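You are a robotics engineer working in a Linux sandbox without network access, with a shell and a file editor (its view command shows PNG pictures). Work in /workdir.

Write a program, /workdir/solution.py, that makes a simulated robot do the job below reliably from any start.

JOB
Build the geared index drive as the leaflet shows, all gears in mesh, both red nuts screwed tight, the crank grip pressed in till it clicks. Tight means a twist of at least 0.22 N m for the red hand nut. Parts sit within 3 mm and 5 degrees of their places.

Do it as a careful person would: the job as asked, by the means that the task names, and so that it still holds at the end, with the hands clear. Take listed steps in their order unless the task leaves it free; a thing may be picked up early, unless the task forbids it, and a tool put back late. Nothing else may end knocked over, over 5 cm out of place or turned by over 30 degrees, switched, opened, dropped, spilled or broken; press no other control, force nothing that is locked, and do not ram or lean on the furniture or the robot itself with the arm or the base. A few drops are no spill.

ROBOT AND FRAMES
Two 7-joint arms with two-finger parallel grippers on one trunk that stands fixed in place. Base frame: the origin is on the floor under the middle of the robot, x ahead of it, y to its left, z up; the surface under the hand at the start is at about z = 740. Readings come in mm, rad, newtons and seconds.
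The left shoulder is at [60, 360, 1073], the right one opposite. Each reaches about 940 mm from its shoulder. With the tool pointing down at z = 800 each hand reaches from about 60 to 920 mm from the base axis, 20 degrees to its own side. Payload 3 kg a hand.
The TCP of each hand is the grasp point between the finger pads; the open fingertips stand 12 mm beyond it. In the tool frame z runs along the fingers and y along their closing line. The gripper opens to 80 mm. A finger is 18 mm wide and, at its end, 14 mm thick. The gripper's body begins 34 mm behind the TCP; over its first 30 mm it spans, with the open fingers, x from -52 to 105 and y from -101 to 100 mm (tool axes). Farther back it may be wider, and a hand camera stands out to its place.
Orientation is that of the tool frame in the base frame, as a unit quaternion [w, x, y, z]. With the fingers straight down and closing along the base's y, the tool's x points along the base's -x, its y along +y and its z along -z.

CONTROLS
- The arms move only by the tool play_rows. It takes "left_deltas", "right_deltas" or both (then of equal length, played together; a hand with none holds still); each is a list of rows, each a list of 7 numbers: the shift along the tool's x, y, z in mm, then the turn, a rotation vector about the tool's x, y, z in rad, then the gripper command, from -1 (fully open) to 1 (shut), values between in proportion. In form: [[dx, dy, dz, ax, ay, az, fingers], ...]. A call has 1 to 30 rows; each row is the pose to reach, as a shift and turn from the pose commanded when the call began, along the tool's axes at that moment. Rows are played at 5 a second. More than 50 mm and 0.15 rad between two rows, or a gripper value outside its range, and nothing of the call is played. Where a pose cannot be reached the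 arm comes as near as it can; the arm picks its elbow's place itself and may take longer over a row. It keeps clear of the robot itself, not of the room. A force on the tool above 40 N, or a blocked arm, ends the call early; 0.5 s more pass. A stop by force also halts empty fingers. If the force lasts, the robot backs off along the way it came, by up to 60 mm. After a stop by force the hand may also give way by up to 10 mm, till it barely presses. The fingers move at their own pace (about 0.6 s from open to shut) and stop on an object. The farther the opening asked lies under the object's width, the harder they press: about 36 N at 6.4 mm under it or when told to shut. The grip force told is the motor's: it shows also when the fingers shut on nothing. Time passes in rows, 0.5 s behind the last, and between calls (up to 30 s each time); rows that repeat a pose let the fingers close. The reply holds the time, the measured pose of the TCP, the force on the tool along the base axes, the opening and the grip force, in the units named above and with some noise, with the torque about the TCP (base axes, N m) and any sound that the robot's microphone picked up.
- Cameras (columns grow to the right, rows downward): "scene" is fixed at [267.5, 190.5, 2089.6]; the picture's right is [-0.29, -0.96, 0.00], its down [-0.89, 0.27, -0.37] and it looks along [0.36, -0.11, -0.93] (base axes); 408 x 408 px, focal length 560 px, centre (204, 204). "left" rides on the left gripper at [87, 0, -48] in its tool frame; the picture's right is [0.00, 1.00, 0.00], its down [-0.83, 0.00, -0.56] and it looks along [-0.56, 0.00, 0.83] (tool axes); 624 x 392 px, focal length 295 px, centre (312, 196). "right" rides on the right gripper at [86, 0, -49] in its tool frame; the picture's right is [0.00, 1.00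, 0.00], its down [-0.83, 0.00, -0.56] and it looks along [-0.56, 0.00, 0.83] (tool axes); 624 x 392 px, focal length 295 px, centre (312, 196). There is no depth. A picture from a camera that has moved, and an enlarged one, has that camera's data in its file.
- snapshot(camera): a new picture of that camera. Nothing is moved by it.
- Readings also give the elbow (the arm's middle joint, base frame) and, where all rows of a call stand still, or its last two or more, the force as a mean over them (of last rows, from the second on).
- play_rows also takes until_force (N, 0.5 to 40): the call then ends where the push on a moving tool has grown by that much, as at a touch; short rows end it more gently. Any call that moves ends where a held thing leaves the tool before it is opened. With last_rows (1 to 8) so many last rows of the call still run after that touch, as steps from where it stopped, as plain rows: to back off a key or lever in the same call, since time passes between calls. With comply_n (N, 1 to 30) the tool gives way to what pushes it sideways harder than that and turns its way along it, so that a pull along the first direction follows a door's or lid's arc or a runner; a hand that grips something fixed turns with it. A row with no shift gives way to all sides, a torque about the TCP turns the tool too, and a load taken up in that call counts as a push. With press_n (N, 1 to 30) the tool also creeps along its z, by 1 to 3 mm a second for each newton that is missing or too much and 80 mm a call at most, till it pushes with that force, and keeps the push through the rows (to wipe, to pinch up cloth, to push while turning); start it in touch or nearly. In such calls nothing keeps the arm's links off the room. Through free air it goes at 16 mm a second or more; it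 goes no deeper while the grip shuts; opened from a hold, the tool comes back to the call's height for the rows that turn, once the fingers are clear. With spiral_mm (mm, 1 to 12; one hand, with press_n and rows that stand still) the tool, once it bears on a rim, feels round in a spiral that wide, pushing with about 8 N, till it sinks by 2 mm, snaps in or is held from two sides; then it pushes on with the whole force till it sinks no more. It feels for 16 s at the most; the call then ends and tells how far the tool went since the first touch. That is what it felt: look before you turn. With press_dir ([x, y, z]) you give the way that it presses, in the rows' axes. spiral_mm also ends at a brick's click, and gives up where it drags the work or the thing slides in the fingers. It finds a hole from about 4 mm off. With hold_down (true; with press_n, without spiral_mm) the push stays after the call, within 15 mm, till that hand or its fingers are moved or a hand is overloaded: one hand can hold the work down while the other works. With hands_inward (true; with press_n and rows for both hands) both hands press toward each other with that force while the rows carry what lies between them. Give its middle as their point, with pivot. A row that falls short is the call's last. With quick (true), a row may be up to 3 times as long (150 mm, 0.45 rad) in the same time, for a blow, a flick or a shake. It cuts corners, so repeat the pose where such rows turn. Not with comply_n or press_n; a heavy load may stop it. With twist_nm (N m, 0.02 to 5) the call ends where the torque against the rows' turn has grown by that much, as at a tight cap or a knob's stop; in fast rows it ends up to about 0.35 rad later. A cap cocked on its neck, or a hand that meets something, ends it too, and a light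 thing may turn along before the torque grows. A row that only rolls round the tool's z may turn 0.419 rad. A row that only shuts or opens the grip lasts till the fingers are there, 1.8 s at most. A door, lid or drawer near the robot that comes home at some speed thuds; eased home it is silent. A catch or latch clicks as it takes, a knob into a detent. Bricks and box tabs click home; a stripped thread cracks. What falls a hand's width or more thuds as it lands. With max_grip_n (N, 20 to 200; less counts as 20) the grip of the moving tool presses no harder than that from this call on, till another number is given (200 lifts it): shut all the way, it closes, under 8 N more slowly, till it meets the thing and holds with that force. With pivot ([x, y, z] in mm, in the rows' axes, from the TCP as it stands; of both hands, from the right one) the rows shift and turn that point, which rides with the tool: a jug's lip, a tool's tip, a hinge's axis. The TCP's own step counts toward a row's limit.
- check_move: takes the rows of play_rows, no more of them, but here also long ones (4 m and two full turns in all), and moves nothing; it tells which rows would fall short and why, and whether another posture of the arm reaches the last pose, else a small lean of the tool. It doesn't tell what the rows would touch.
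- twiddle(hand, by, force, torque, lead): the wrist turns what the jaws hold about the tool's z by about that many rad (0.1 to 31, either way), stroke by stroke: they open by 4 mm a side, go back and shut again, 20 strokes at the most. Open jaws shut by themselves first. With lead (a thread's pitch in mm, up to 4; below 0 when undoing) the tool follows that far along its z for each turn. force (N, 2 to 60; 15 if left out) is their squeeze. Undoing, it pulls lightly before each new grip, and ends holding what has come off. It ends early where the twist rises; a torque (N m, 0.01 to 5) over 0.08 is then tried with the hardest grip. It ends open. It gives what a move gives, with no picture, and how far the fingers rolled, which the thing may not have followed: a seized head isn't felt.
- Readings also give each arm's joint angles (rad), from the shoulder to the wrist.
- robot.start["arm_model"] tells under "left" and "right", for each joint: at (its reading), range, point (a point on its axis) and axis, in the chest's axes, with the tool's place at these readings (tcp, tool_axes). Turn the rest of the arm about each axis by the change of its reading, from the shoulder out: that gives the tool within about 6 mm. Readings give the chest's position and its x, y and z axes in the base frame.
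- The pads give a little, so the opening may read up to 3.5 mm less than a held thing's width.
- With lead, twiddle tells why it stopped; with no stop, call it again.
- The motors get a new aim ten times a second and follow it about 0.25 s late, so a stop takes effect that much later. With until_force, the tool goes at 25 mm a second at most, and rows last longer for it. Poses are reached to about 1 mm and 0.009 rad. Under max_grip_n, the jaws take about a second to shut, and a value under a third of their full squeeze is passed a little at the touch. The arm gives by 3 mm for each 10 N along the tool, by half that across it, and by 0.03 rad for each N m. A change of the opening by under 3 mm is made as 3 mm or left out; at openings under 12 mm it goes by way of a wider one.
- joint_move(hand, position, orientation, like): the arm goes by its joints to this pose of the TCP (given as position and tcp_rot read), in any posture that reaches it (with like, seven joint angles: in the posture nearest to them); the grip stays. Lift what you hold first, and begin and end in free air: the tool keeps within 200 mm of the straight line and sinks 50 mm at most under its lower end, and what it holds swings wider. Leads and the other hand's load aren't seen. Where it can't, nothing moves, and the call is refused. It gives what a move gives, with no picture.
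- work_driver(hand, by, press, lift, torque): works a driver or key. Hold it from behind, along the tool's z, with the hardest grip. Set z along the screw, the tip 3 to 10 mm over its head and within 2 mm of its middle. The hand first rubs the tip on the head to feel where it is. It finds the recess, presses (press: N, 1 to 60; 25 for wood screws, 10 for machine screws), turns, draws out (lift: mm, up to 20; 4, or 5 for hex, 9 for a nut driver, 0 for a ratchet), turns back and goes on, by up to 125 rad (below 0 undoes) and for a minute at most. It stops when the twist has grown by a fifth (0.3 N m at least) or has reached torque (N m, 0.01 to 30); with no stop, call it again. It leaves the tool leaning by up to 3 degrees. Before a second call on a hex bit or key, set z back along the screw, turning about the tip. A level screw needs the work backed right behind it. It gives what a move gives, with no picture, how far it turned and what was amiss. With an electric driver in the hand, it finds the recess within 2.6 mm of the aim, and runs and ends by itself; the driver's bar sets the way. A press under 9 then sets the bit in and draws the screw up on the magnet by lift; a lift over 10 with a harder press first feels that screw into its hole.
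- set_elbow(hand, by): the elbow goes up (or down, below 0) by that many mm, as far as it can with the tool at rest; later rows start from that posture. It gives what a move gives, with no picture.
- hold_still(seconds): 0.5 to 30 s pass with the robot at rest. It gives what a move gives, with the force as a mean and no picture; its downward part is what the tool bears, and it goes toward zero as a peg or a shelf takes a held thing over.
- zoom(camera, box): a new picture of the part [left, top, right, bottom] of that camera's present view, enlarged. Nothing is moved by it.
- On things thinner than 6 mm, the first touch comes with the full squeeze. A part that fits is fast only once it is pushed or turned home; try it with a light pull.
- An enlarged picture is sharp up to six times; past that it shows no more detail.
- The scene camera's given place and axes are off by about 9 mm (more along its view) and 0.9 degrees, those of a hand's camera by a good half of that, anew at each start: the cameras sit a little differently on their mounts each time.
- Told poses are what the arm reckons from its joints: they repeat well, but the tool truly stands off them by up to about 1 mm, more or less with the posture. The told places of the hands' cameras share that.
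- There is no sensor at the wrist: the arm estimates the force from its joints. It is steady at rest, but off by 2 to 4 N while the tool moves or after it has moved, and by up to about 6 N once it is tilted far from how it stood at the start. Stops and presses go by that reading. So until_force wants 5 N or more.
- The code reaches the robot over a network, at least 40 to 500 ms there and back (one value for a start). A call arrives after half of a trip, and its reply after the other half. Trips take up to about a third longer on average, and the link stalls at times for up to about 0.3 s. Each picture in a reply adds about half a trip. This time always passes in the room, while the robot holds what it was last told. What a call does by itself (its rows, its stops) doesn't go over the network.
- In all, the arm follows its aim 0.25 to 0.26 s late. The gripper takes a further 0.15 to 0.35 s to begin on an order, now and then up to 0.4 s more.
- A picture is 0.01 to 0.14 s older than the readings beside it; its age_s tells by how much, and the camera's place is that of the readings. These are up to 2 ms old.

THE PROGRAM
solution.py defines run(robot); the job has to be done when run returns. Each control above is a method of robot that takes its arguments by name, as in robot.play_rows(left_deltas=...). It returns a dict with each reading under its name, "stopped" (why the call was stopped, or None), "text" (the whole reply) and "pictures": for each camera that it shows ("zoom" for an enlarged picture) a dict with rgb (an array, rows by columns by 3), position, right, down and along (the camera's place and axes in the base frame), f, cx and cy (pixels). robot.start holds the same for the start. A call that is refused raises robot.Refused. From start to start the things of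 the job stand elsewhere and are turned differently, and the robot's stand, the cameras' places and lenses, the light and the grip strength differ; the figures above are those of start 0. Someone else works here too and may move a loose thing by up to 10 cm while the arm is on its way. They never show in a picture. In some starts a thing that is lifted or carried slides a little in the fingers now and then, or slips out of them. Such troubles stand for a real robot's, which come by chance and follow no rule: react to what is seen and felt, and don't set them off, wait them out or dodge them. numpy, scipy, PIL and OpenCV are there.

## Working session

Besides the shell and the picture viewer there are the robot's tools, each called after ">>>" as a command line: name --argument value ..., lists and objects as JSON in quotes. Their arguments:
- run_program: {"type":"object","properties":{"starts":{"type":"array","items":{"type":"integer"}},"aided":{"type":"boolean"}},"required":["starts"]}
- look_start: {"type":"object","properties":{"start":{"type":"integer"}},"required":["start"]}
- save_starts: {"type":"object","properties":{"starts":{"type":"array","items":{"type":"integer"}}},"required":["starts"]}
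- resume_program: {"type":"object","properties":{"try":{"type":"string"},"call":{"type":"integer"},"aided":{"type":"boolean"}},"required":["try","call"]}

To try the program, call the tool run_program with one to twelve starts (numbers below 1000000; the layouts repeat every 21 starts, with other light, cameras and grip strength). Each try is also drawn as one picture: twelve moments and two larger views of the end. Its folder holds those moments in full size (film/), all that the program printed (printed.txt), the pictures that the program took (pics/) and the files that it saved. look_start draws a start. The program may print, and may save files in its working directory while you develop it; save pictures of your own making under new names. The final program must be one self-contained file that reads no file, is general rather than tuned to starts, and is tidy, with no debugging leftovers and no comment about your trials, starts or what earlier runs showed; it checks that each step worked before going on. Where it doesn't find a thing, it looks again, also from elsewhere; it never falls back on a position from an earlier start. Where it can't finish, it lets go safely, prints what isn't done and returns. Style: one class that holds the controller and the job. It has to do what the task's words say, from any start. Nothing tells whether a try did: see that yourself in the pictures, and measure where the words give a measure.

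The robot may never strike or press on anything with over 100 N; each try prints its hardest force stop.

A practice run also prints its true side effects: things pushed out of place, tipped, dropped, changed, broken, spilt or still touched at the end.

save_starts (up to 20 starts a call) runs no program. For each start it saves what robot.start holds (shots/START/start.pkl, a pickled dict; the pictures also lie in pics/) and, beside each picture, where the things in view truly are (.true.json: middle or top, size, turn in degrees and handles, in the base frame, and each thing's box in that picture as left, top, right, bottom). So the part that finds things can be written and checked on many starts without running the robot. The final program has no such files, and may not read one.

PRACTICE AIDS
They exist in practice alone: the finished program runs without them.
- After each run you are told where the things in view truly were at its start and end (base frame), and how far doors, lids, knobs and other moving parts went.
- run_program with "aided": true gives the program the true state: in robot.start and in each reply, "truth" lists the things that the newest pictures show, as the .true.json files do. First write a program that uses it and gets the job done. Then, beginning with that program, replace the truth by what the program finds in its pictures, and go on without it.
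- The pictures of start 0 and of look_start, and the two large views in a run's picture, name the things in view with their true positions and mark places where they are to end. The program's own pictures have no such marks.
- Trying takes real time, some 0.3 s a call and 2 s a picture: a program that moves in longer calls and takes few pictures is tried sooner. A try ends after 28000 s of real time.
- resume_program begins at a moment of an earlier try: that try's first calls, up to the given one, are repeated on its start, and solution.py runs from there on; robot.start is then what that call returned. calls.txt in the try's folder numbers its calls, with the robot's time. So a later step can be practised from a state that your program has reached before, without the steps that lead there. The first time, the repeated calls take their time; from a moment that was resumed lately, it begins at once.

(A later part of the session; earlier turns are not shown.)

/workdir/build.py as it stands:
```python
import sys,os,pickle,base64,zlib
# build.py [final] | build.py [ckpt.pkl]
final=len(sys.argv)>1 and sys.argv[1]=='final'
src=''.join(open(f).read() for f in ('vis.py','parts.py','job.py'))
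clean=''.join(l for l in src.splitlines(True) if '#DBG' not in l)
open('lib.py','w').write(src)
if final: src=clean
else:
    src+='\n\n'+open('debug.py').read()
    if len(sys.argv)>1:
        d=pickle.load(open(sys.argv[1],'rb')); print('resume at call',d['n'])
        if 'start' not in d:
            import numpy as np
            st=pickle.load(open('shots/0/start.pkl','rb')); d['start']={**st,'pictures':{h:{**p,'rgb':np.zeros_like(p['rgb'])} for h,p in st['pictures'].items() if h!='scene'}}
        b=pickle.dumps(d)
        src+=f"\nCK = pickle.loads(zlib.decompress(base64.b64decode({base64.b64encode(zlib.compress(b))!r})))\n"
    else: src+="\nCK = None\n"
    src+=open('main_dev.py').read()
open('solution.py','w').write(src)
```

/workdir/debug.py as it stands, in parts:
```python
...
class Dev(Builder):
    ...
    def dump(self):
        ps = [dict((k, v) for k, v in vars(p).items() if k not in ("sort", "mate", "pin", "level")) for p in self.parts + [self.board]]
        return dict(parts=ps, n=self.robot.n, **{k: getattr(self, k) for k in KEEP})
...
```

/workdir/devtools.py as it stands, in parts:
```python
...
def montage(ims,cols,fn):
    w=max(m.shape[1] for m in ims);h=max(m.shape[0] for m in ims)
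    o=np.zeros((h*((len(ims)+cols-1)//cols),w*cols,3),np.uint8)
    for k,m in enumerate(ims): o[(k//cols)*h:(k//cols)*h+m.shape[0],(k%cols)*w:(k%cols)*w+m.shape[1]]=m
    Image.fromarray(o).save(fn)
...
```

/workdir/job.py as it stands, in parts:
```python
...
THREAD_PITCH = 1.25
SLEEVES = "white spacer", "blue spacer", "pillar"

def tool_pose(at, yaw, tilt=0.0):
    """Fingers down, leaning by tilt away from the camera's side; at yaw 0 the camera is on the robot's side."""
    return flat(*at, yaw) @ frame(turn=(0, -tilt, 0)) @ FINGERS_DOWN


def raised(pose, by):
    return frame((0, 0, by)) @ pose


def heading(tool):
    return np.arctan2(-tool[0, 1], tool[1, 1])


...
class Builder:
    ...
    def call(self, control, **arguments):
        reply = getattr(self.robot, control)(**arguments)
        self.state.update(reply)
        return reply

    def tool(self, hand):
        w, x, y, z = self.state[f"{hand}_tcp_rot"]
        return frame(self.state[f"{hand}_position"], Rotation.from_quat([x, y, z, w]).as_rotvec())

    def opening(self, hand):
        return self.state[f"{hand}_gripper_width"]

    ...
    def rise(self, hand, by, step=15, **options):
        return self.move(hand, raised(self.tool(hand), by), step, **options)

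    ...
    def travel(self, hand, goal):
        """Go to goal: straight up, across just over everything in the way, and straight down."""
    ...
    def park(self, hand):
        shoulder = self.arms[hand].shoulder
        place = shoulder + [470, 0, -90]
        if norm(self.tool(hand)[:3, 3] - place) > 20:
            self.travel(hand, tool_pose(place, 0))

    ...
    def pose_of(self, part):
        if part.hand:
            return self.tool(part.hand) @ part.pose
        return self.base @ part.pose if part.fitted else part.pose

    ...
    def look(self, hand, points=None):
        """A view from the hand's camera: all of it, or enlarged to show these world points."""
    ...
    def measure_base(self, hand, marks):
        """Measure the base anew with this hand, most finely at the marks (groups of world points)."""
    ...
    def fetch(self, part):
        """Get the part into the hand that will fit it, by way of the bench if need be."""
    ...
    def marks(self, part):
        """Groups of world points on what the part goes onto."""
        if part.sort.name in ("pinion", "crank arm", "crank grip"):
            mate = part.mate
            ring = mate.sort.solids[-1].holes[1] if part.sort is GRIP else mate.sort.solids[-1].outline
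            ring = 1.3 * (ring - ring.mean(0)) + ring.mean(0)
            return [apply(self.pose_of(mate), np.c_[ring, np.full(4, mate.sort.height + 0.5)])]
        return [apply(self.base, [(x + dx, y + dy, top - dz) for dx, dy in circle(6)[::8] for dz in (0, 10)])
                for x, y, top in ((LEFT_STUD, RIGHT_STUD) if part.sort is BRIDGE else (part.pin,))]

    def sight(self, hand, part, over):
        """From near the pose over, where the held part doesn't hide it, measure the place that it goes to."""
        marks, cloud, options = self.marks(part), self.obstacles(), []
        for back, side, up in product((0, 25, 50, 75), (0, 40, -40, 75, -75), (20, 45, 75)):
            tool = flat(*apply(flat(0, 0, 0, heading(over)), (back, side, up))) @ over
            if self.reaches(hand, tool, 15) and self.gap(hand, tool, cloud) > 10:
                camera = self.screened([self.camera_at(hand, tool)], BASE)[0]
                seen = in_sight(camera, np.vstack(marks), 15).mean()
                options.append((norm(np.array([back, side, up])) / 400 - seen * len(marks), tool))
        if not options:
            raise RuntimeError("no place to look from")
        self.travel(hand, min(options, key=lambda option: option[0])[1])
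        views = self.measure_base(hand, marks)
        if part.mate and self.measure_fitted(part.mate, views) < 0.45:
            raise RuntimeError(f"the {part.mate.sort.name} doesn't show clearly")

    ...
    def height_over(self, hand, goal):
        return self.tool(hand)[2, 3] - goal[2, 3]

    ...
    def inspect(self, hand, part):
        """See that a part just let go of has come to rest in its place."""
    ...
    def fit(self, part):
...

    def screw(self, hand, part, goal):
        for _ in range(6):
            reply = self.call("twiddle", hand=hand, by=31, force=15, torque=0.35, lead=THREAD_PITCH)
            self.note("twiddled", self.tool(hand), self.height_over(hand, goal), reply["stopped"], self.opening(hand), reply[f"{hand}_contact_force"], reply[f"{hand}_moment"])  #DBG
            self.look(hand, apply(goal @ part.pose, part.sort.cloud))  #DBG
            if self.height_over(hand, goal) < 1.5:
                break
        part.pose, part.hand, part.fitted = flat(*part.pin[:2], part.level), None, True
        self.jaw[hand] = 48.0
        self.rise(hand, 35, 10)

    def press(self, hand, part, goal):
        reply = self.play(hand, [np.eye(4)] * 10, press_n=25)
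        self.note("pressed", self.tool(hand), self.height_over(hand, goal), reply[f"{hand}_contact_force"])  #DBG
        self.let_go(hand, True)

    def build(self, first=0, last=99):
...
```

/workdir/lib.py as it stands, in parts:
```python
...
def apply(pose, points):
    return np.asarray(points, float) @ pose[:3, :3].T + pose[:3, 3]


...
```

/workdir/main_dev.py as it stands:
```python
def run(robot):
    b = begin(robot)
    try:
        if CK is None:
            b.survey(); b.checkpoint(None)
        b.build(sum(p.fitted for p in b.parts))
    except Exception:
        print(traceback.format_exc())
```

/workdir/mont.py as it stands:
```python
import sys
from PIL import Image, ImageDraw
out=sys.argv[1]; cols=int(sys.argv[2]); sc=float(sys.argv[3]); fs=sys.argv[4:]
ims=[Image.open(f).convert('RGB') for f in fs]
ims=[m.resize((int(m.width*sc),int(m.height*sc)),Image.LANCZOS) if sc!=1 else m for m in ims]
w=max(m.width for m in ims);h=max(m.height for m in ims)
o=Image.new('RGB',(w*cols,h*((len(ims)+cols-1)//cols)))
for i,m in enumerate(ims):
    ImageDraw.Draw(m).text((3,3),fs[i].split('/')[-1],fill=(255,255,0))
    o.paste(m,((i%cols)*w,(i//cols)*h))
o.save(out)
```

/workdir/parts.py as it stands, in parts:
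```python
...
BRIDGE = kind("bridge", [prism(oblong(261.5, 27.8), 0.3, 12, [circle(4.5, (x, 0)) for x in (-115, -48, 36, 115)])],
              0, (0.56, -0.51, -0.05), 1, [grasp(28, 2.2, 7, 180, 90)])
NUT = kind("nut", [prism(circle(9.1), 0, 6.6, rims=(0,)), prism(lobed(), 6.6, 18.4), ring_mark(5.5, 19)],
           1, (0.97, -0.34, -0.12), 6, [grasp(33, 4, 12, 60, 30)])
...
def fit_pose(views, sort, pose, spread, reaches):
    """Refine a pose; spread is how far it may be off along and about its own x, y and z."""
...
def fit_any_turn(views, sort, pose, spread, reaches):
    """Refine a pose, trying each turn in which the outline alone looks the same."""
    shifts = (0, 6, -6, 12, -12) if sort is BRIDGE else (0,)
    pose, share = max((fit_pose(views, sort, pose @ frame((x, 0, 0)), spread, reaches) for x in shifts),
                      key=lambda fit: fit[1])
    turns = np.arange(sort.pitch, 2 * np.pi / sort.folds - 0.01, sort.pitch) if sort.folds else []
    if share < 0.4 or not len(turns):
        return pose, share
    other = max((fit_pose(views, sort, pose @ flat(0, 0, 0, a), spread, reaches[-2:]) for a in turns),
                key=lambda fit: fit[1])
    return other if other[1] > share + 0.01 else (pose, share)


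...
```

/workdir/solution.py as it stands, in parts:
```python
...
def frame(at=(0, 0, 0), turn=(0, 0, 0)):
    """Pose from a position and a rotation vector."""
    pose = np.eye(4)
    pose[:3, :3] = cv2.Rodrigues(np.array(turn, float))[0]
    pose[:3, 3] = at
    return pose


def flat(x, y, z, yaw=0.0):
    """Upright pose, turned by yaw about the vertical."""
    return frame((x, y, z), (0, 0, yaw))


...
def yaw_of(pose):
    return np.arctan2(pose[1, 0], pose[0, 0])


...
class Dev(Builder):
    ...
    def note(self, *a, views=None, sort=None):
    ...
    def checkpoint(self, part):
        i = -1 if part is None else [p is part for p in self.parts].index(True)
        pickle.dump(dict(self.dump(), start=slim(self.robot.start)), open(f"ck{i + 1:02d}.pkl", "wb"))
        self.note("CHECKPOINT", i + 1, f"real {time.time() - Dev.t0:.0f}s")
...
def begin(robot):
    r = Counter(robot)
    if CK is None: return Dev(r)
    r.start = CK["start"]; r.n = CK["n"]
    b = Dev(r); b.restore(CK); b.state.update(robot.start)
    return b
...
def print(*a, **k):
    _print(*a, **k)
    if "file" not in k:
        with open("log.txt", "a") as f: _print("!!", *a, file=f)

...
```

```bash
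cd /workdir && ls runs/008_start0/pics | tail -8; tail -22 runs/008_start0/trace.txt | cut -c1-250; python3 mont.py pics/a.png 2 1 runs/008_start0/o00[678]*.jpg runs/008_start0/o013*.jpg $(ls runs/008_start0/pics/*.png | tail -3 | head -2) runs/008_start0/o014*.jpg
```

```text
440_zoom.json
440_zoom.png
449_zoom.json
449_zoom.png
452_zoom.json
452_zoom.png
454_zoom.json
454_zoom.png
379 play_rows right 596.1 [574.8, 87.7, 765.4] F [0.8, -0.9, -1.2] M [-0.02, -0.06, 0.06] w 30.2 36.4 q [0.588, 0.845, 0.141, 1.639, -0.182, 0.656, 0.049] (2, [0.15, 0.12, 19.9, 0.0, -0.01, 0.01, 1.0]) {} 
380 play_rows right 598.2 [573.9, 88.0, 755.4] F [1.2, 0.9, 2.1] M [-0.27, 0.07, 0.12] w 30.2 36.1 q [0.592, 0.867, 0.14, 1.628, -0.182, 0.649, 0.051] (6, [0.67, 0.58, 11.39, -0.0, 0.0, 0.0, 1.0]) {'until_force': 7} stopped in row 6 (right hand): the
381 play_rows right 599.6 [573.9, 88.0, 755.4] F [1.3, 0.8, 2.0] M [-0.27, 0.07, 0.11] w 40.3 0.1 q [0.592, 0.867, 0.14, 1.628, -0.183, 0.649, 0.051] (1, [0.0, 0.0, 0.0, 0.0, 0.0, 0.0, -0.01]) {} 
382 play_rows right 601.1 [573.4, 88.0, 790.0] F [1.9, 0.3, -2.2] M [-0.03, 0.18, 0.15] w 40.3 0.1 q [0.583, 0.794, 0.15, 1.658, -0.175, 0.693, 0.045] (4, [-0.36, -0.22, -35.0, -0.0, 0.0, -0.0, -0.01]) {} 
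383 play_rows right 604.2 [528.9, -360.9, 983.0] F [2.0, 0.7, -0.5] M [-0.01, 0.14, 0.08] w 40.3 0.0 q [0.11, -0.112, -0.112, 2.445, -0.016, 0.812, 0.016] (11, [343.26, -290.18, -194.61, -0.0, 0.01, 0.78, -0.01]) {} 
384 play_rows left 606.6 [573.6, 89.0, 786.9] F [1.3, 2.2, -1.3] M [-0.4, 0.18, -0.06] w 47.1 0.0 q [0.286, 0.583, 0.187, 2.075, -0.22, 0.508, 0.377] (8, [-44.25, -271.04, 194.87, -0.0, 0.0, 0.26, -0.18]) {} 
386 play_rows left 608.0 [576.1, 89.1, 779.8] F [-0.2, 0.5, -0.6] M [-0.28, -0.04, -0.01] w 47.1 0.1 q [0.279, 0.602, 0.19, 2.07, -0.22, 0.483, 0.363] (1, [-1.84, 0.03, 7.48, 0.0, -0.0, 0.01, -0.18]) {} 
387 play_rows left 609.7 [575.6, 88.6, 757.8] F [0.4, -0.2, -0.9] M [-0.15, 0.07, -0.11] w 47.1 0.0 q [0.298, 0.654, 0.169, 2.047, -0.236, 0.463, 0.379] (5, [0.68, -0.56, 22.39, -0.01, 0.0, -0.0, -0.18]) {'until_force': 9} 
388 play_rows left 611.0 [575.2, 88.9, 753.5] F [0.4, 0.0, -1.6] M [-0.21, 0.09, -0.12] w 47.1 0.0 q [0.304, 0.663, 0.162, 2.051, -0.243, 0.442, 0.384] (3, [0.21, -0.08, 3.39, 0.0, -0.0, -0.0, -0.18]) {'until_force': 6} 
389 play_rows left 612.3 [575.2, 88.9, 753.6] F [0.5, -0.1, -1.5] M [-0.2, 0.08, -0.1] w 30.2 36.3 q [0.304, 0.661, 0.162, 2.051, -0.243, 0.442, 0.384] (1, [0.0, 0.0, 0.0, 0.0, 0.0, 0.0, 1.0]) {} 
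390 play_rows left 613.9 [574.7, 88.7, 783.8] F [0.0, 0.3, -1.4] M [-0.18, 0.16, -0.11] w 30.2 35.8 q [0.29, 0.59, 0.183, 2.077, -0.223, 0.489, 0.372] (4, [-0.18, 0.02, -30.0, 0.0, 0.0, 0.0, 1.0]) {} 
391 play_rows left 617.1 [750.1, 181.3, 862.9] F [1.9, 0.1, -0.6] M [-0.2, 0.21, -0.06] w 30.2 36.3 q [0.075, 0.759, 0.22, 1.51, -0.188, 0.892, -0.168] (10, [-144.62, 135.84, -78.89, 0.0, -0.0, 0.26, 1.0]) {} 
394 play_rows left 618.9 [749.1, 182.8, 862.0] F [1.8, 0.2, -0.5] M [-0.09, 0.15, 0.0] w 30.2 35.8 q [0.079, 0.756, 0.216, 1.518, -0.197, 0.885, -0.168] (1, [1.25, 0.33, 1.83, -0.0, -0.0, 0.0, 1.0]) {} 
396 play_rows left 620.3 [749.2, 182.5, 852.3] F [0.9, 0.5, -0.5] M [-0.25, 0.13, -0.03] w 30.2 35.9 q [0.07, 0.766, 0.222, 1.532, -0.19, 0.845, -0.175] (1, [-0.3, -0.48, 9.73, 0.01, -0.01, 0.0, 1.0]) {} 
397 play_rows left 621.2 [749.2, 181.0, 846.7] F [1.6, 0.9, -0.9] M [-0.31, 0.23, -0.02] w 30.2 35.2 q [0.075, 0.78, 0.22, 1.52, -0.192, 0.852, -0.173] (1, [0.02, -0.21, 5.04, 0.0, 0.01, -0.0, 1.0]) {} 
398 play_rows left 622.2 [749.6, 182.7, 848.1] F [1.9, 1.0, -0.9] M [-0.23, 0.22, -0.02] w 30.2 36.5 q [0.072, 0.777, 0.22, 1.522, -0.19, 0.853, -0.176] (1, [0.66, 1.07, -0.58, 0.0, -0.0, -0.0, 1.0]) {} 
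399 play_rows left 623.1 [748.6, 183.2, 847.4] F [2.4, 0.8, -0.5] M [-0.19, 0.31, 0.07] w 30.2 35.8 q [0.072, 0.777, 0.218, 1.527, -0.192, 0.85, -0.175] (1, [0.17, -0.59, 0.84, -0.0, -0.0, 0.0, 1.0]) {} 
400 play_rows left 624.0 [749.3, 181.8, 847.0] F [1.8, 0.8, -0.6] M [-0.28, 0.24, 0.03] w 30.2 36.0 q [0.073, 0.78, 0.218, 1.52, -0.192, 0.853, -0.175] (1, [-0.96, -0.52, 0.15, 0.0, -0.0, -0.0, 1.0]) {} 
401 play_rows left 626.4 [749.3, 182.3, 836.1] F [1.9, -0.2, -0.7] M [-0.04, 0.25, 0.02] w 30.2 35.8 q [0.077, 0.799, 0.213, 1.515, -0.195, 0.84, -0.171] (8, [0.22, 0.1, 18.73, 0.0, 0.0, -0.0, 1.0]) {'until_force': 9} stopped in row 8 (left hand): th
402 twiddle left 694.3 [749.1, 183.5, 833.4] F [1.2, 0.5, -0.6] M [-0.17, 0.23, -0.14] w 47.5 0.0 q [-0.293, 0.949, 0.703, 1.489, -0.681, 0.951, -3.43]  {'hand': 'left', 'by': 31, 'force': 15, 'torque': 0.35, 'lead': 1.25} 
404 twiddle left 759.9 [748.5, 183.3, 830.4] F [1.2, 1.5, -0.8] M [-0.19, 0.08, -0.1] w 47.7 0.0 q [-0.29, 0.955, 0.698, 1.48, -0.663, 0.953, -3.451]  {'hand': 'left', 'by': 31, 'force': 15, 'torque': 0.35, 'lead': 1.25} 
406 play_rows left 761.8 [748.5, 183.7, 865.4] F [0.7, 0.7, -1.4] M [-0.07, 0.06, -0.18] w 47.7 0.1 q [-0.311, 0.899, 0.728, 1.491, -0.635, 0.998, -3.463] (4, [0.58, 0.73, -34.99, 0.0, -0.0, -0.0, -0.2]) {} 
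```

View /workdir/pics/a.png

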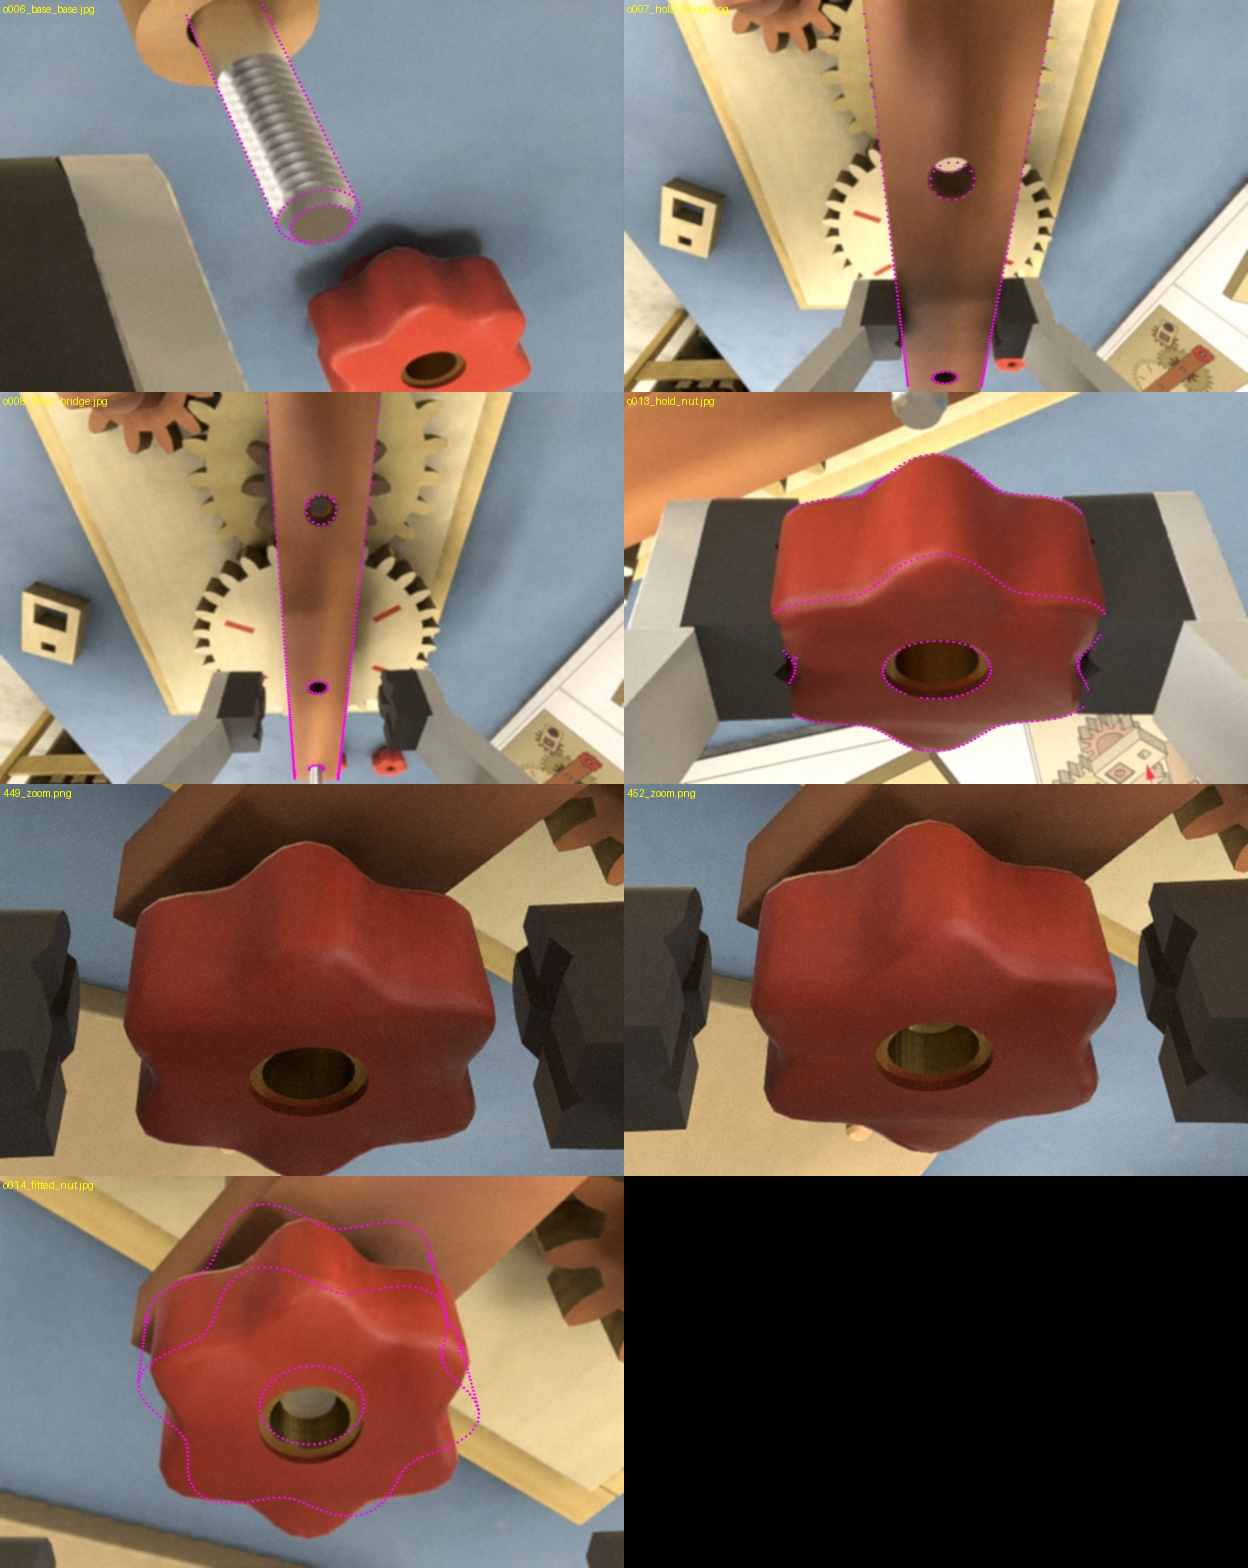

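```bash
cd /workdir && ls -la --time-style=full-iso runs/008_start0/o0*.pkl runs/008_start0/calls.txt runs/008_start0/solution.py | awk '{print $7,$9}' | cut -c1-9,19- | tr '\n' ' '; python3 - <<'E'
s=open('job.py').read()
a=s.index('    def screw('); b=s.index('    def press(')
s=s[:a]+'''    def screw(self, hand, part, goal):
        for _ in range(6):
            reply = self.call("twiddle", hand=hand, by=31, force=15, torque=0.35, lead=THREAD_PITCH)
            self.note("twiddled", self.tool(hand), self.height_over(hand, goal), reply["stopped"], self.opening(hand), reply[f"{hand}_contact_force"], reply[f"{hand}_moment"], {k: v for k, v in reply.items() if not k.startswith(("left", "right", "chest", "text"))})  #DBG
            if reply["stopped"] or reply["strokes"] < 5:
                break
        yaw = heading(self.tool(hand)) - yaw_of(self.base)
        part.pose, part.hand, part.fitted = flat(*part.pin[:2], part.level, yaw), None, True
        self.jaw[hand] = 48.0
        self.rise(hand, 35, 10)

'''+s[b:]
open('job.py','w').write(s)
s=open('parts.py').read()
s=s.replace('''    shifts = (0, 6, -6, 12, -12) if sort is BRIDGE else (0,)
    pose, share = max((fit_pose(views, sort, pose @ frame((x, 0, 0)), spread, reaches) for x in shifts),
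                      key=lambda fit: fit[1])
''','''    starts = product((0, 6, -6, 12, -12) if sort is BRIDGE else (0,), (0, 0.35, -0.35) if sort is NUT else (0,))
    pose, share = max((fit_pose(views, sort, pose @ flat(x, 0, 0, a), spread, reaches) for x, a in starts),
                      key=lambda fit: fit[1])
''')
open('parts.py','w').write(s)
open('main_dev.py','w').write('''def run(robot):
    b = begin(robot)
    try:
        b.robot.n = 404
        b.jaw["left"] = 48.0
        p = b.parts[10]
        b.screw("left", p, raised(b.tool("left"), -1.13)); b.inspect("left", p); b.checkpoint(p)
        b.build(11)
    except Exception:
        print(traceback.format_exc())
''')
E
python3 build.py runs/008_start0/ck10.pkl; sed -n '400,408p' runs/008_start0/calls.txt
```

```text
00:00:00. runs/008_start0/calls.txt 11:54:26. runs/008_start0/o001.pkl 11:54:43. runs/008_start0/o002.pkl 11:54:58. runs/008_start0/o003.pkl 11:55:12. runs/008_start0/o004.pkl 11:55:15. runs/008_start0/o005.pkl 11:55:31. runs/008_start0/o006.pkl 11:55:34. runs/008_start0/o007.pkl 11:55:48. runs/008_start0/o008.pkl 11:55:53. runs/008_start0/o009.pkl 11:56:09. runs/008_start0/o010.pkl 11:56:23. runs/008_start0/o011.pkl 11:56:38. runs/008_start0/o012.pkl 11:56:40. runs/008_start0/o013.pkl 12:03:06. runs/008_start0/o014.pkl 11:54:17. runs/008_start0/solution.py resume at call 365
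400 624.0 s play_rows
401 626.4 s play_rows
402 694.3 s twiddle
403 694.5 s zoom
404 759.9 s twiddle
405 760.1 s zoom
406 761.8 s play_rows
407 762.0 s zoom
```

>>> resume_program --try "008_start0" --call 404

```text
start 0: the program ran to its end; ended at 1074 s after 89 calls; force stops 0; side effects: drive grip is still touched; picture: runs/009_start0/film.png
truly, at the start (base frame, mm): short white spacer middle [655.0, 321.0, 753.0], turned -73.0 degrees; short white spacer middle [637.0, 378.0, 753.0], turned -73.0 degrees; tall blue spacer middle [620.0, 436.0, 759.0], turned -73.0 degrees; middle gear middle [644.0, -158.0, 752.0], turned -103.0 degrees; crank gear middle [895.0, 293.0, 760.0], turned -98.0 degrees; walnut pinion middle [648.0, -308.0, 746.0], turned -109.0 degrees; marked index gear middle [796.0, -334.0, 752.0], turned -88.0 degrees; beech pillar middle [717.0, 339.0, 771.0], turned -73.0 degrees; beech pillar middle [700.0, 397.0, 771.0], turned -73.0 degrees; cherry bridge middle [861.0, 22.0, 746.0], turned -91.0 degrees; crank arm middle [848.0, 401.0, 746.0], turned -87.0 degrees; red hand nut middle [765.0, -174.0, 749.0], turned -60.0 degrees; red hand nut middle [828.0, -178.0, 749.0], turned -69.0 degrees; crank grip middle [683.0, 454.0, 771.0], turned -73.0 degrees; drive base middle [730.0, 70.0, 785.0], turned -90.0 degrees; peg board middle [668.0, 390.0, 751.0], turned -73.0 degrees
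truly, at the end (base frame, mm): middle gear middle [749.0, 114.0, 778.0], turned -180.0 degrees; crank gear middle [687.0, 150.0, 786.0], turned -76.0 degrees; walnut pinion middle [749.0, 114.0, 784.0], turned -90.0 degrees; marked index gear middle [749.0, 30.0, 791.0], turned -84.0 degrees; beech pillar middle [749.0, 182.0, 780.0], turned -83.0 degrees; beech pillar middle [749.0, -48.0, 780.0], turned -160.0 degrees; cherry bridge middle [750.0, 67.0, 809.0], turned -90.0 degrees; crank arm middle [683.0, 163.0, 800.0], turned 104.0 degrees; red hand nut middle [749.0, 181.0, 824.0], turned -57.0 degrees; red hand nut middle [749.0, -49.0, 824.0], turned -58.0 degrees; crank grip middle [680.0, 179.0, 848.0], turned -106.0 degrees; drive base middle [729.0, 69.0, 785.0], turned -90.0 degrees; peg board middle [668.0, 390.0, 751.0], turned -73.0 degrees; drive leaflet middle [1048.0, -34.0, 873.0], turned -99.0 degrees
crank arm: the crank arm didn't go down
crank grip: the base doesn't show clearly
crank grip: the base doesn't show clearly
crank grip: the base doesn't show clearly
```

```bash
cd /workdir; cat runs/009_start0/log.txt | sed 's/; the commanded pose now lies on the row.s line, as far along as the tool got//' | cut -c1-600
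```

```text
   <405 twiddle> the twist at the wrist rose to the torque asked for ['fingers rolled: 2.356', 'strokes: 3', 'stopped: the twist at the wrist rose to the torque asked for']
[405 787s]  twiddled <749.4 183.1 829.8 yaw 3.1 lean 179.0> 0.63 the twist at the wrist rose to the torque asked for 47.70 [1.2, 0.9, -0.7] [-0.26, 0.02, -0.05] {'stopped': 'the twist at the wrist rose to the torque asked for', 'clock': 786.7, 'fingers rolled': 2.356, 'strokes': 3, 'pictures': {}}
[407 788s] o001 fitted nut 0.65 <748.2 182.6 814.0 yaw -177.8 lean 0.0> local <-113.7 18.4 57.6 yaw -87.6 lean 0.0>
[407 788s]  CHECKPOINT 11 real 552s
[407 788s]  direct nut 6.33 right 0 -8.69
[411 798s] o002 relocate nut 0.86 <827.9 -178.4 738.7 yaw 51.0 lean 0.0>
[418 808s]  gripped 30.20 36.30 [0.8, -2.2, -0.3]
[422 814s] o003 base 0.73 0.67 <729.1 70.9 757.3 yaw -90.3 lean 0.1>
[424 816s] o004 hold nut 0.73 <747.6 -46.5 846.4 yaw 89.8 lean 0.2> moved [-0.13  1.07  0.26] [ 0.02  0.55 -0.24] width 30.20
[429 821s]  lined up [ 0.4  -0.27 18.32] [-0.12  0.07  0.16] short 0
   <430 play_rows> stopped in row 8 (right hand): the force on the tool changed by as much as was asked []
[430 823s]  lowered [-0.    0.13  6.72] stopped in row 8 (right hand): the force on the tool changed by as much as was asked [2.2, 2.7, 0.1] [-0.2, 0.06, 0.09]
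   <431 twiddle> None ['fingers rolled: 17.802', 'strokes: 7']
[431 889s]  twiddled <749.1 -48.3 834.2 yaw 88.5 lean 179.4> 3.52 None 47.50 [0.9, -0.2, -1.3] [0.13, 0.13, 0.04] {'stopped': None, 'clock': 888.9, 'fingers rolled': 17.802, 'strokes': 7, 'pictures': {}}
   <432 twiddle> None ['fingers rolled: 15.533', 'strokes: 6']
[432 954s]  twiddled <748.9 -48.3 830.9 yaw 98.3 lean 179.6> 0.22 None 47.50 [2.0, -0.8, -0.8] [0.0, 0.21, 0.2] {'stopped': None, 'clock': 954.2, 'fingers rolled': 15.533, 'strokes': 6, 'pictures': {}}
   <433 twiddle> the twist at the wrist rose to the torque asked for ['fingers rolled: 4.538', 'strokes: 4', 'stopped: the twist at the wrist rose to the torque asked for']
[433 992s]  twiddled <749.1 -48.8 829.6 yaw -116.8 lean 179.4> -1.08 the twist at the wrist rose to the torque asked for 47.70 [1.4, 0.0, -0.4] [-0.01, 0.2, 0.0] {'stopped': 'the twist at the wrist rose to the torque asked for', 'clock': 991.9, 'fingers rolled': 4.538, 'strokes': 4, 'pictures': {}}
[435 994s] o005 fitted nut 0.80 <748.9 -47.6 813.0 yaw 62.4 lean 0.0> local <118.5 20.5 55.5 yaw 152.7 lean 0.0>
[435 994s]  CHECKPOINT 12 real 1090s
[435 994s]  direct crank arm 7.55 left 0 -29.55
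[438 1000s] o006 relocate crank arm 0.83 <572.7 10.6 738.9 yaw -119.1 lean 0.0>
[445 1009s]  gripped 57.40 36.30 [2.2, 1.2, 0.0]
[449 1016s] o007 base 0.65 0.26 <728.0 69.8 756.8 yaw -90.0 lean 0.0>
[449 1016s] o008 fitted crank gear 0.82 <685.8 150.0 764.9 yaw 105.1 lean 0.0> local <-80.2 -42.2 8.1 yaw -164.9 lean 0.0>
[451 1017s] o009 hold crank arm 0.69 <680.8 162.1 821.7 yaw 105.3 lean 1.0> moved [-0.55 -0.76  0.68] [-0.07  0.51 -0.04] width 57.40
[456 1023s]  lined up [ 0.   -0.52 14.86] [ 0.27 -0.08  0.12] short 0
   <457 play_rows> stopped in row 6 (left hand): the force on the tool changed by as much as was asked []
[457 1025s]  lowered [ 0.6  -0.52 10.06] stopped in row 6 (left hand): the force on the tool changed by as much as was asked [0.6, 0.9, -1.1] [-0.18, 0.03, 0.01]
!! crank arm: the crank arm didn't go down
[461 1028s] o010 base 0.61 0.67 <728.4 68.6 756.9 yaw -90.0 lean 0.0>
[461 1028s] o011 fitted crank gear 0.82 <686.2 149.7 765.2 yaw 104.1 lean 0.0> local <-81.1 -42.1 8.2 yaw -165.9 lean 0.0>
[463 1030s] o012 hold crank arm 0.69 <681.5 161.9 822.7 yaw 104.6 lean 0.4> moved [-0.05 -0.02  0.05] [ 0.14 -0.09  0.22] width 57.40
[468 1036s]  lined up [-0.52  0.08 14.93] [-0.21  0.2  -0.23] short 0
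[469 1038s]  lowered [ 0.08  0.68 -0.77] None [0.6, 2.7, 0.7] [-0.39, 0.1, 0.0]
[472 1041s] o013 fitted crank arm 0.82 <682.2 162.5 792.7 yaw 103.2 lean 0.0> local <-93.9 -46.2 35.8 yaw -166.9 lean 0.0>
[472 1041s]  CHECKPOINT 13 real 1160s
[472 1041s]  direct crank grip 0.12 left 0 15.00
[476 1056s] o014 relocate crank grip 0.62 <681.3 453.9 748.2 yaw 0.0 lean 0.0>
[483 1064s]  gripped 19.60 35.70 [0.8, 0.9, -0.8]
!! crank grip: the base doesn't show clearly
!! crank grip: the base doesn't show clearly
!! crank grip: the base doesn't show clearly
```

```bash
cd /workdir && ls runs/009_start0/pics | tail -8 | tr '\n' ' '; python3 mont.py pics/a.png 2 1 runs/009_start0/o001*.jpg runs/009_start0/o005*.jpg runs/009_start0/o008*.jpg runs/009_start0/o009*.jpg runs/009_start0/o014*.jpg $(ls runs/009_start0/pics/*left.png | tail -1)
```

```text
542_left.json 542_left.png 543_zoom.json 543_zoom.png 545_left.json 545_left.png 546_zoom.json 546_zoom.png 
```

View /workdir/pics/a.png

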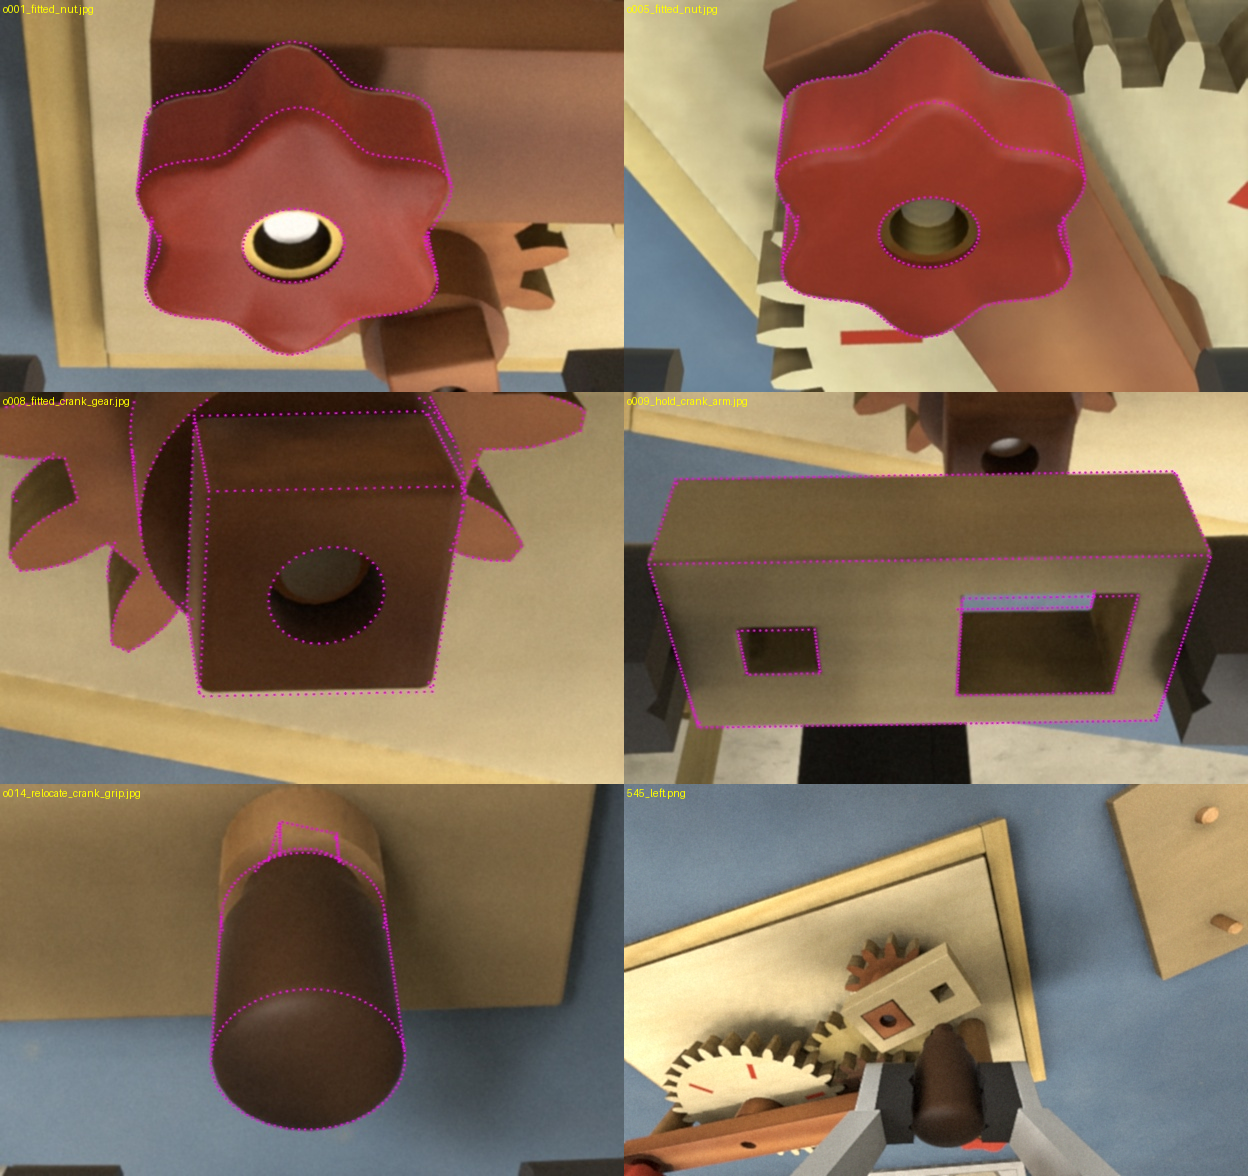

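```bash
cd /workdir && python3 - <<'E'
s=open('job.py').read()
s=s.replace('''        views = self.measure_base(hand, marks)
        if part.mate''','''        views = [self.look(hand, marks[0])] if part.sort.name in SQUARE_FITS else self.measure_base(hand, marks)
        if part.mate''')
s=s.replace('''if part.sort.name in ("pinion", "crank arm", "crank grip"):''','if part.sort.name in SQUARE_FITS:')
s=s.replace('SLEEVES = ','SQUARE_FITS = "pinion", "crank arm", "crank grip"\nSLEEVES = ')
open('job.py','w').write(s)
open('main_dev.py','w').write('''def run(robot):
    b = begin(robot)
    try:
        b.build(12, 13)
        p = b.parts[13]
        hand = b.fetch(p); b.checkpoint(p)
        b.travel("left", tool_pose((600, 100, 900), -np.pi / 2))
        pts = apply(b.pose_of(p), p.sort.cloud)
        out = [(b.look("left", pts), b.pose_of(p))]
        for tilt, d in ((38, 190), (55, 190)):
            tool = tool_pose((0, 0, 0), np.pi / 2, np.radians(tilt))
            cam = tool @ b.lens["right"] @ b.mount["right"]
            b.jaw["right"] = 80.0
            b.travel("right", frame(pts.mean(0) - d * cam[:3, 2] - cam[:3, 3]) @ tool)
            out.append((b.look("right", pts), b.pose_of(p)))
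        pickle.dump(out, open("grip.pkl", "wb"))
        b.park("right")
        b.build(13)
    except Exception:
        print(traceback.format_exc())
''')
E
python3 build.py runs/006_start0/ck09.pkl
```

```text
resume at call 314
```

>>> resume_program --try "006_start0" --call 314

```text
start 0: the program ran to its end; ended at 574 s after 54 calls; force stops 0; side effects: none; picture: runs/010_start0/film.png
truly, at the start (base frame, mm): short white spacer middle [655.0, 321.0, 753.0], turned -73.0 degrees; short white spacer middle [637.0, 378.0, 753.0], turned -73.0 degrees; tall blue spacer middle [620.0, 436.0, 759.0], turned -73.0 degrees; middle gear middle [644.0, -158.0, 752.0], turned -103.0 degrees; crank gear middle [895.0, 293.0, 760.0], turned -98.0 degrees; walnut pinion middle [648.0, -308.0, 746.0], turned -109.0 degrees; marked index gear middle [796.0, -334.0, 752.0], turned -88.0 degrees; beech pillar middle [717.0, 339.0, 771.0], turned -73.0 degrees; beech pillar middle [700.0, 397.0, 771.0], turned -73.0 degrees; cherry bridge middle [861.0, 22.0, 746.0], turned -91.0 degrees; crank arm middle [848.0, 401.0, 746.0], turned -87.0 degrees; red hand nut middle [765.0, -174.0, 749.0], turned -60.0 degrees; red hand nut middle [828.0, -178.0, 749.0], turned -69.0 degrees; crank grip middle [683.0, 454.0, 771.0], turned -73.0 degrees; drive base middle [730.0, 70.0, 785.0], turned -90.0 degrees; peg board middle [668.0, 390.0, 751.0], turned -73.0 degrees
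truly, at the end (base frame, mm): middle gear middle [749.0, 115.0, 778.0], turned 180.0 degrees; crank gear middle [687.0, 151.0, 786.0], turned -77.0 degrees; walnut pinion middle [749.0, 114.0, 784.0], turned -90.0 degrees; marked index gear middle [750.0, 31.0, 791.0], turned -84.0 degrees; beech pillar middle [749.0, 182.0, 780.0], turned -83.0 degrees; beech pillar middle [749.0, -48.0, 780.0], turned -160.0 degrees; cherry bridge middle [861.0, 22.0, 746.0], turned -91.0 degrees; crank arm middle [684.0, 163.0, 800.0], turned 103.0 degrees; red hand nut middle [765.0, -174.0, 749.0], turned -60.0 degrees; red hand nut middle [828.0, -178.0, 749.0], turned -69.0 degrees; crank grip middle [680.0, 182.0, 817.0], turned -104.0 degrees; drive base middle [729.0, 70.0, 785.0], turned -90.0 degrees; peg board middle [668.0, 390.0, 751.0], turned -73.0 degrees; drive leaflet middle [1048.0, -34.0, 873.0], turned -99.0 degrees
crank grip: the crank grip isn't seated
```

```bash
cd /workdir; cat > lg.sh <<'E'
#!/bin/sh
sed 's/; the commanded pose now lies on the row.s line, as far along as the tool got//g; s/the force on the tool changed by as much as was asked/TOUCH/g' "$@" | cut -c1-${W:-260}
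E
chmod +x lg.sh; ./lg.sh runs/010_start0/log.txt
```

```text
[314 487s]  direct crank arm 11.05 left 12 3.18
[317 494s] o001 relocate crank arm 0.88 <848.2 400.7 738.9 yaw -86.8 lean 0.0>
[324 503s]  gripped 57.40 36.00 [1.9, 0.6, -1.1]
[328 514s] o002 fitted crank gear 0.88 <685.5 151.2 764.9 yaw 104.7 lean 0.0> local <-81.5 -43.4 8.0 yaw -165.4 lean 0.0>
[330 515s] o003 hold crank arm 0.90 <680.8 163.1 822.0 yaw 104.9 lean 0.2> moved [-0.91 -0.3   0.79] [-0.02 -0.01  0.03] width 57.40
[334 520s]  lined up [-0.38 -0.15 14.5 ] [-0.19 -0.02  0.06] short 0
[335 522s]  lowered [ 0.12 -0.15 -0.5 ] None [1.3, 0.2, 0.9] [-0.1, -0.06, -0.11]
[338 524s] o004 fitted crank arm 0.72 <681.7 163.4 792.6 yaw 102.5 lean 0.0> local <-93.7 -47.2 35.7 yaw -167.5 lean 0.0>
[338 524s]  CHECKPOINT 13 real 54s
[338 524s]  direct crank grip 0.13 left 0 15.00
[341 531s] o005 relocate crank grip 0.60 <681.3 453.9 748.1 yaw 0.0 lean 0.0>
[346 538s]  gripped 19.80 36.30 [1.2, 1.2, -1.1]
[347 540s]  CHECKPOINT 14 real 68s
[356 557s] o006 fitted crank arm 0.71 <682.1 164.0 792.8 yaw 105.3 lean 0.0> local <-94.3 -46.8 36.0 yaw -164.8 lean 0.0>
[358 559s] o007 hold crank grip 0.43 <679.1 179.4 822.4 yaw -29.4 lean 2.1> moved [-1.47 -0.27  0.5 ] [-0.27 -2.04 -0.  ] width 19.80
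[363 565s]  lined up [ 0.43 -1.22 13.43] [ 0.4   0.24 -0.02] short 0
   <364 play_rows> stopped in row 6 (left hand): TOUCH []
[364 567s]  lowered [1.43 0.18 5.63] stopped in row 6 (left hand): TOUCH [1.0, 0.7, 0.4] [-0.09, 0.14, -0.09]
[365 570s]  pressed <680.3 181.1 829.0 yaw 165.4 lean 178.5> -1.97 [-3.4, 6.0, 24.3]
[368 574s] o008 fitted crank grip 0.29 <680.5 181.1 793.1 yaw -29.5 lean 0.0> local <-111.4 -48.4 36.2 yaw 60.4 lean 0.0>
!! crank grip: the crank grip isn't seated
```

```bash
cd /workdir && cat > t13.py <<'E'
from devtools import *
O=pickle.load(open('runs/010_start0/grip.pkl','rb'))
ims=[np.uint8((v.image/255).clip(0,1)**.6*255) for v,p in O]
import glob
ims+=[np.array(Image.open(f)) for f in sorted(glob.glob('runs/010_start0/o00[678]*.jpg'))]
montage(ims,2,'pics/a.png')
E
python3 t13.py; tail -12 runs/010_start0/trace.txt | cut -c1-120
```

```text
354 play_rows right 554.1 [531.6, -360.3, 983.1] F [1.8, 1.9, -1.0] M [-0.23, 0.06, 0.04] w 79.2 0.0 q [-0.035, -0.105, 
355 play_rows left 557.4 [677.9, 179.5, 860.9] F [1.0, 0.5, -0.4] M [-0.21, 0.1, -0.1] w 19.8 36.1 q [0.182, 0.56, 0.108
357 play_rows left 559.0 [677.8, 179.2, 857.9] F [0.3, 1.4, 0.0] M [-0.32, 0.09, 0.01] w 19.8 35.9 q [0.192, 0.565, 0.09
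359 play_rows left 561.1 [677.2, 181.2, 848.4] F [1.0, 0.8, -0.6] M [-0.13, 0.11, 0.04] w 19.8 36.2 q [0.185, 0.592, 0.1
360 play_rows left 562.1 [678.3, 180.7, 844.7] F [1.0, 0.3, -0.1] M [-0.02, 0.03, 0.0] w 19.8 36.8 q [0.187, 0.602, 0.10
361 play_rows left 563.2 [677.8, 179.7, 843.5] F [1.1, 0.4, -0.4] M [-0.01, 0.04, 0.01] w 19.8 36.1 q [0.188, 0.604, 0.1
362 play_rows left 564.1 [677.3, 181.7, 843.6] F [1.4, 0.4, -0.5] M [-0.01, 0.1, -0.07] w 19.8 35.7 q [0.178, 0.602, 0.1
363 play_rows left 565.1 [678.1, 179.2, 844.4] F [1.5, -0.1, -0.6] M [0.02, 0.28, -0.06] w 19.8 35.9 q [0.192, 0.606, 0.
364 play_rows left 567.2 [679.1, 180.6, 836.6] F [1.0, 0.7, 0.4] M [-0.09, 0.14, -0.09] w 19.8 36.0 q [0.192, 0.621, 0.0
365 play_rows left 569.9 [680.3, 181.1, 829.0] F [-3.4, 6.0, 24.3] M [-0.29, -0.07, -0.04] w 19.8 35.9 q [0.188, 0.637, 
366 play_rows left 572.2 [680.5, 180.8, 829.2] F [0.0, -0.1, -1.6] M [-0.13, -0.2, 0.0] w 29.8 0.0 q [0.188, 0.635, 0.09
367 play_rows left 573.8 [677.8, 179.5, 850.3] F [1.2, 1.4, -1.7] M [-0.36, 0.06, -0.07] w 29.8 0.0 q [0.188, 0.592, 0.1
```

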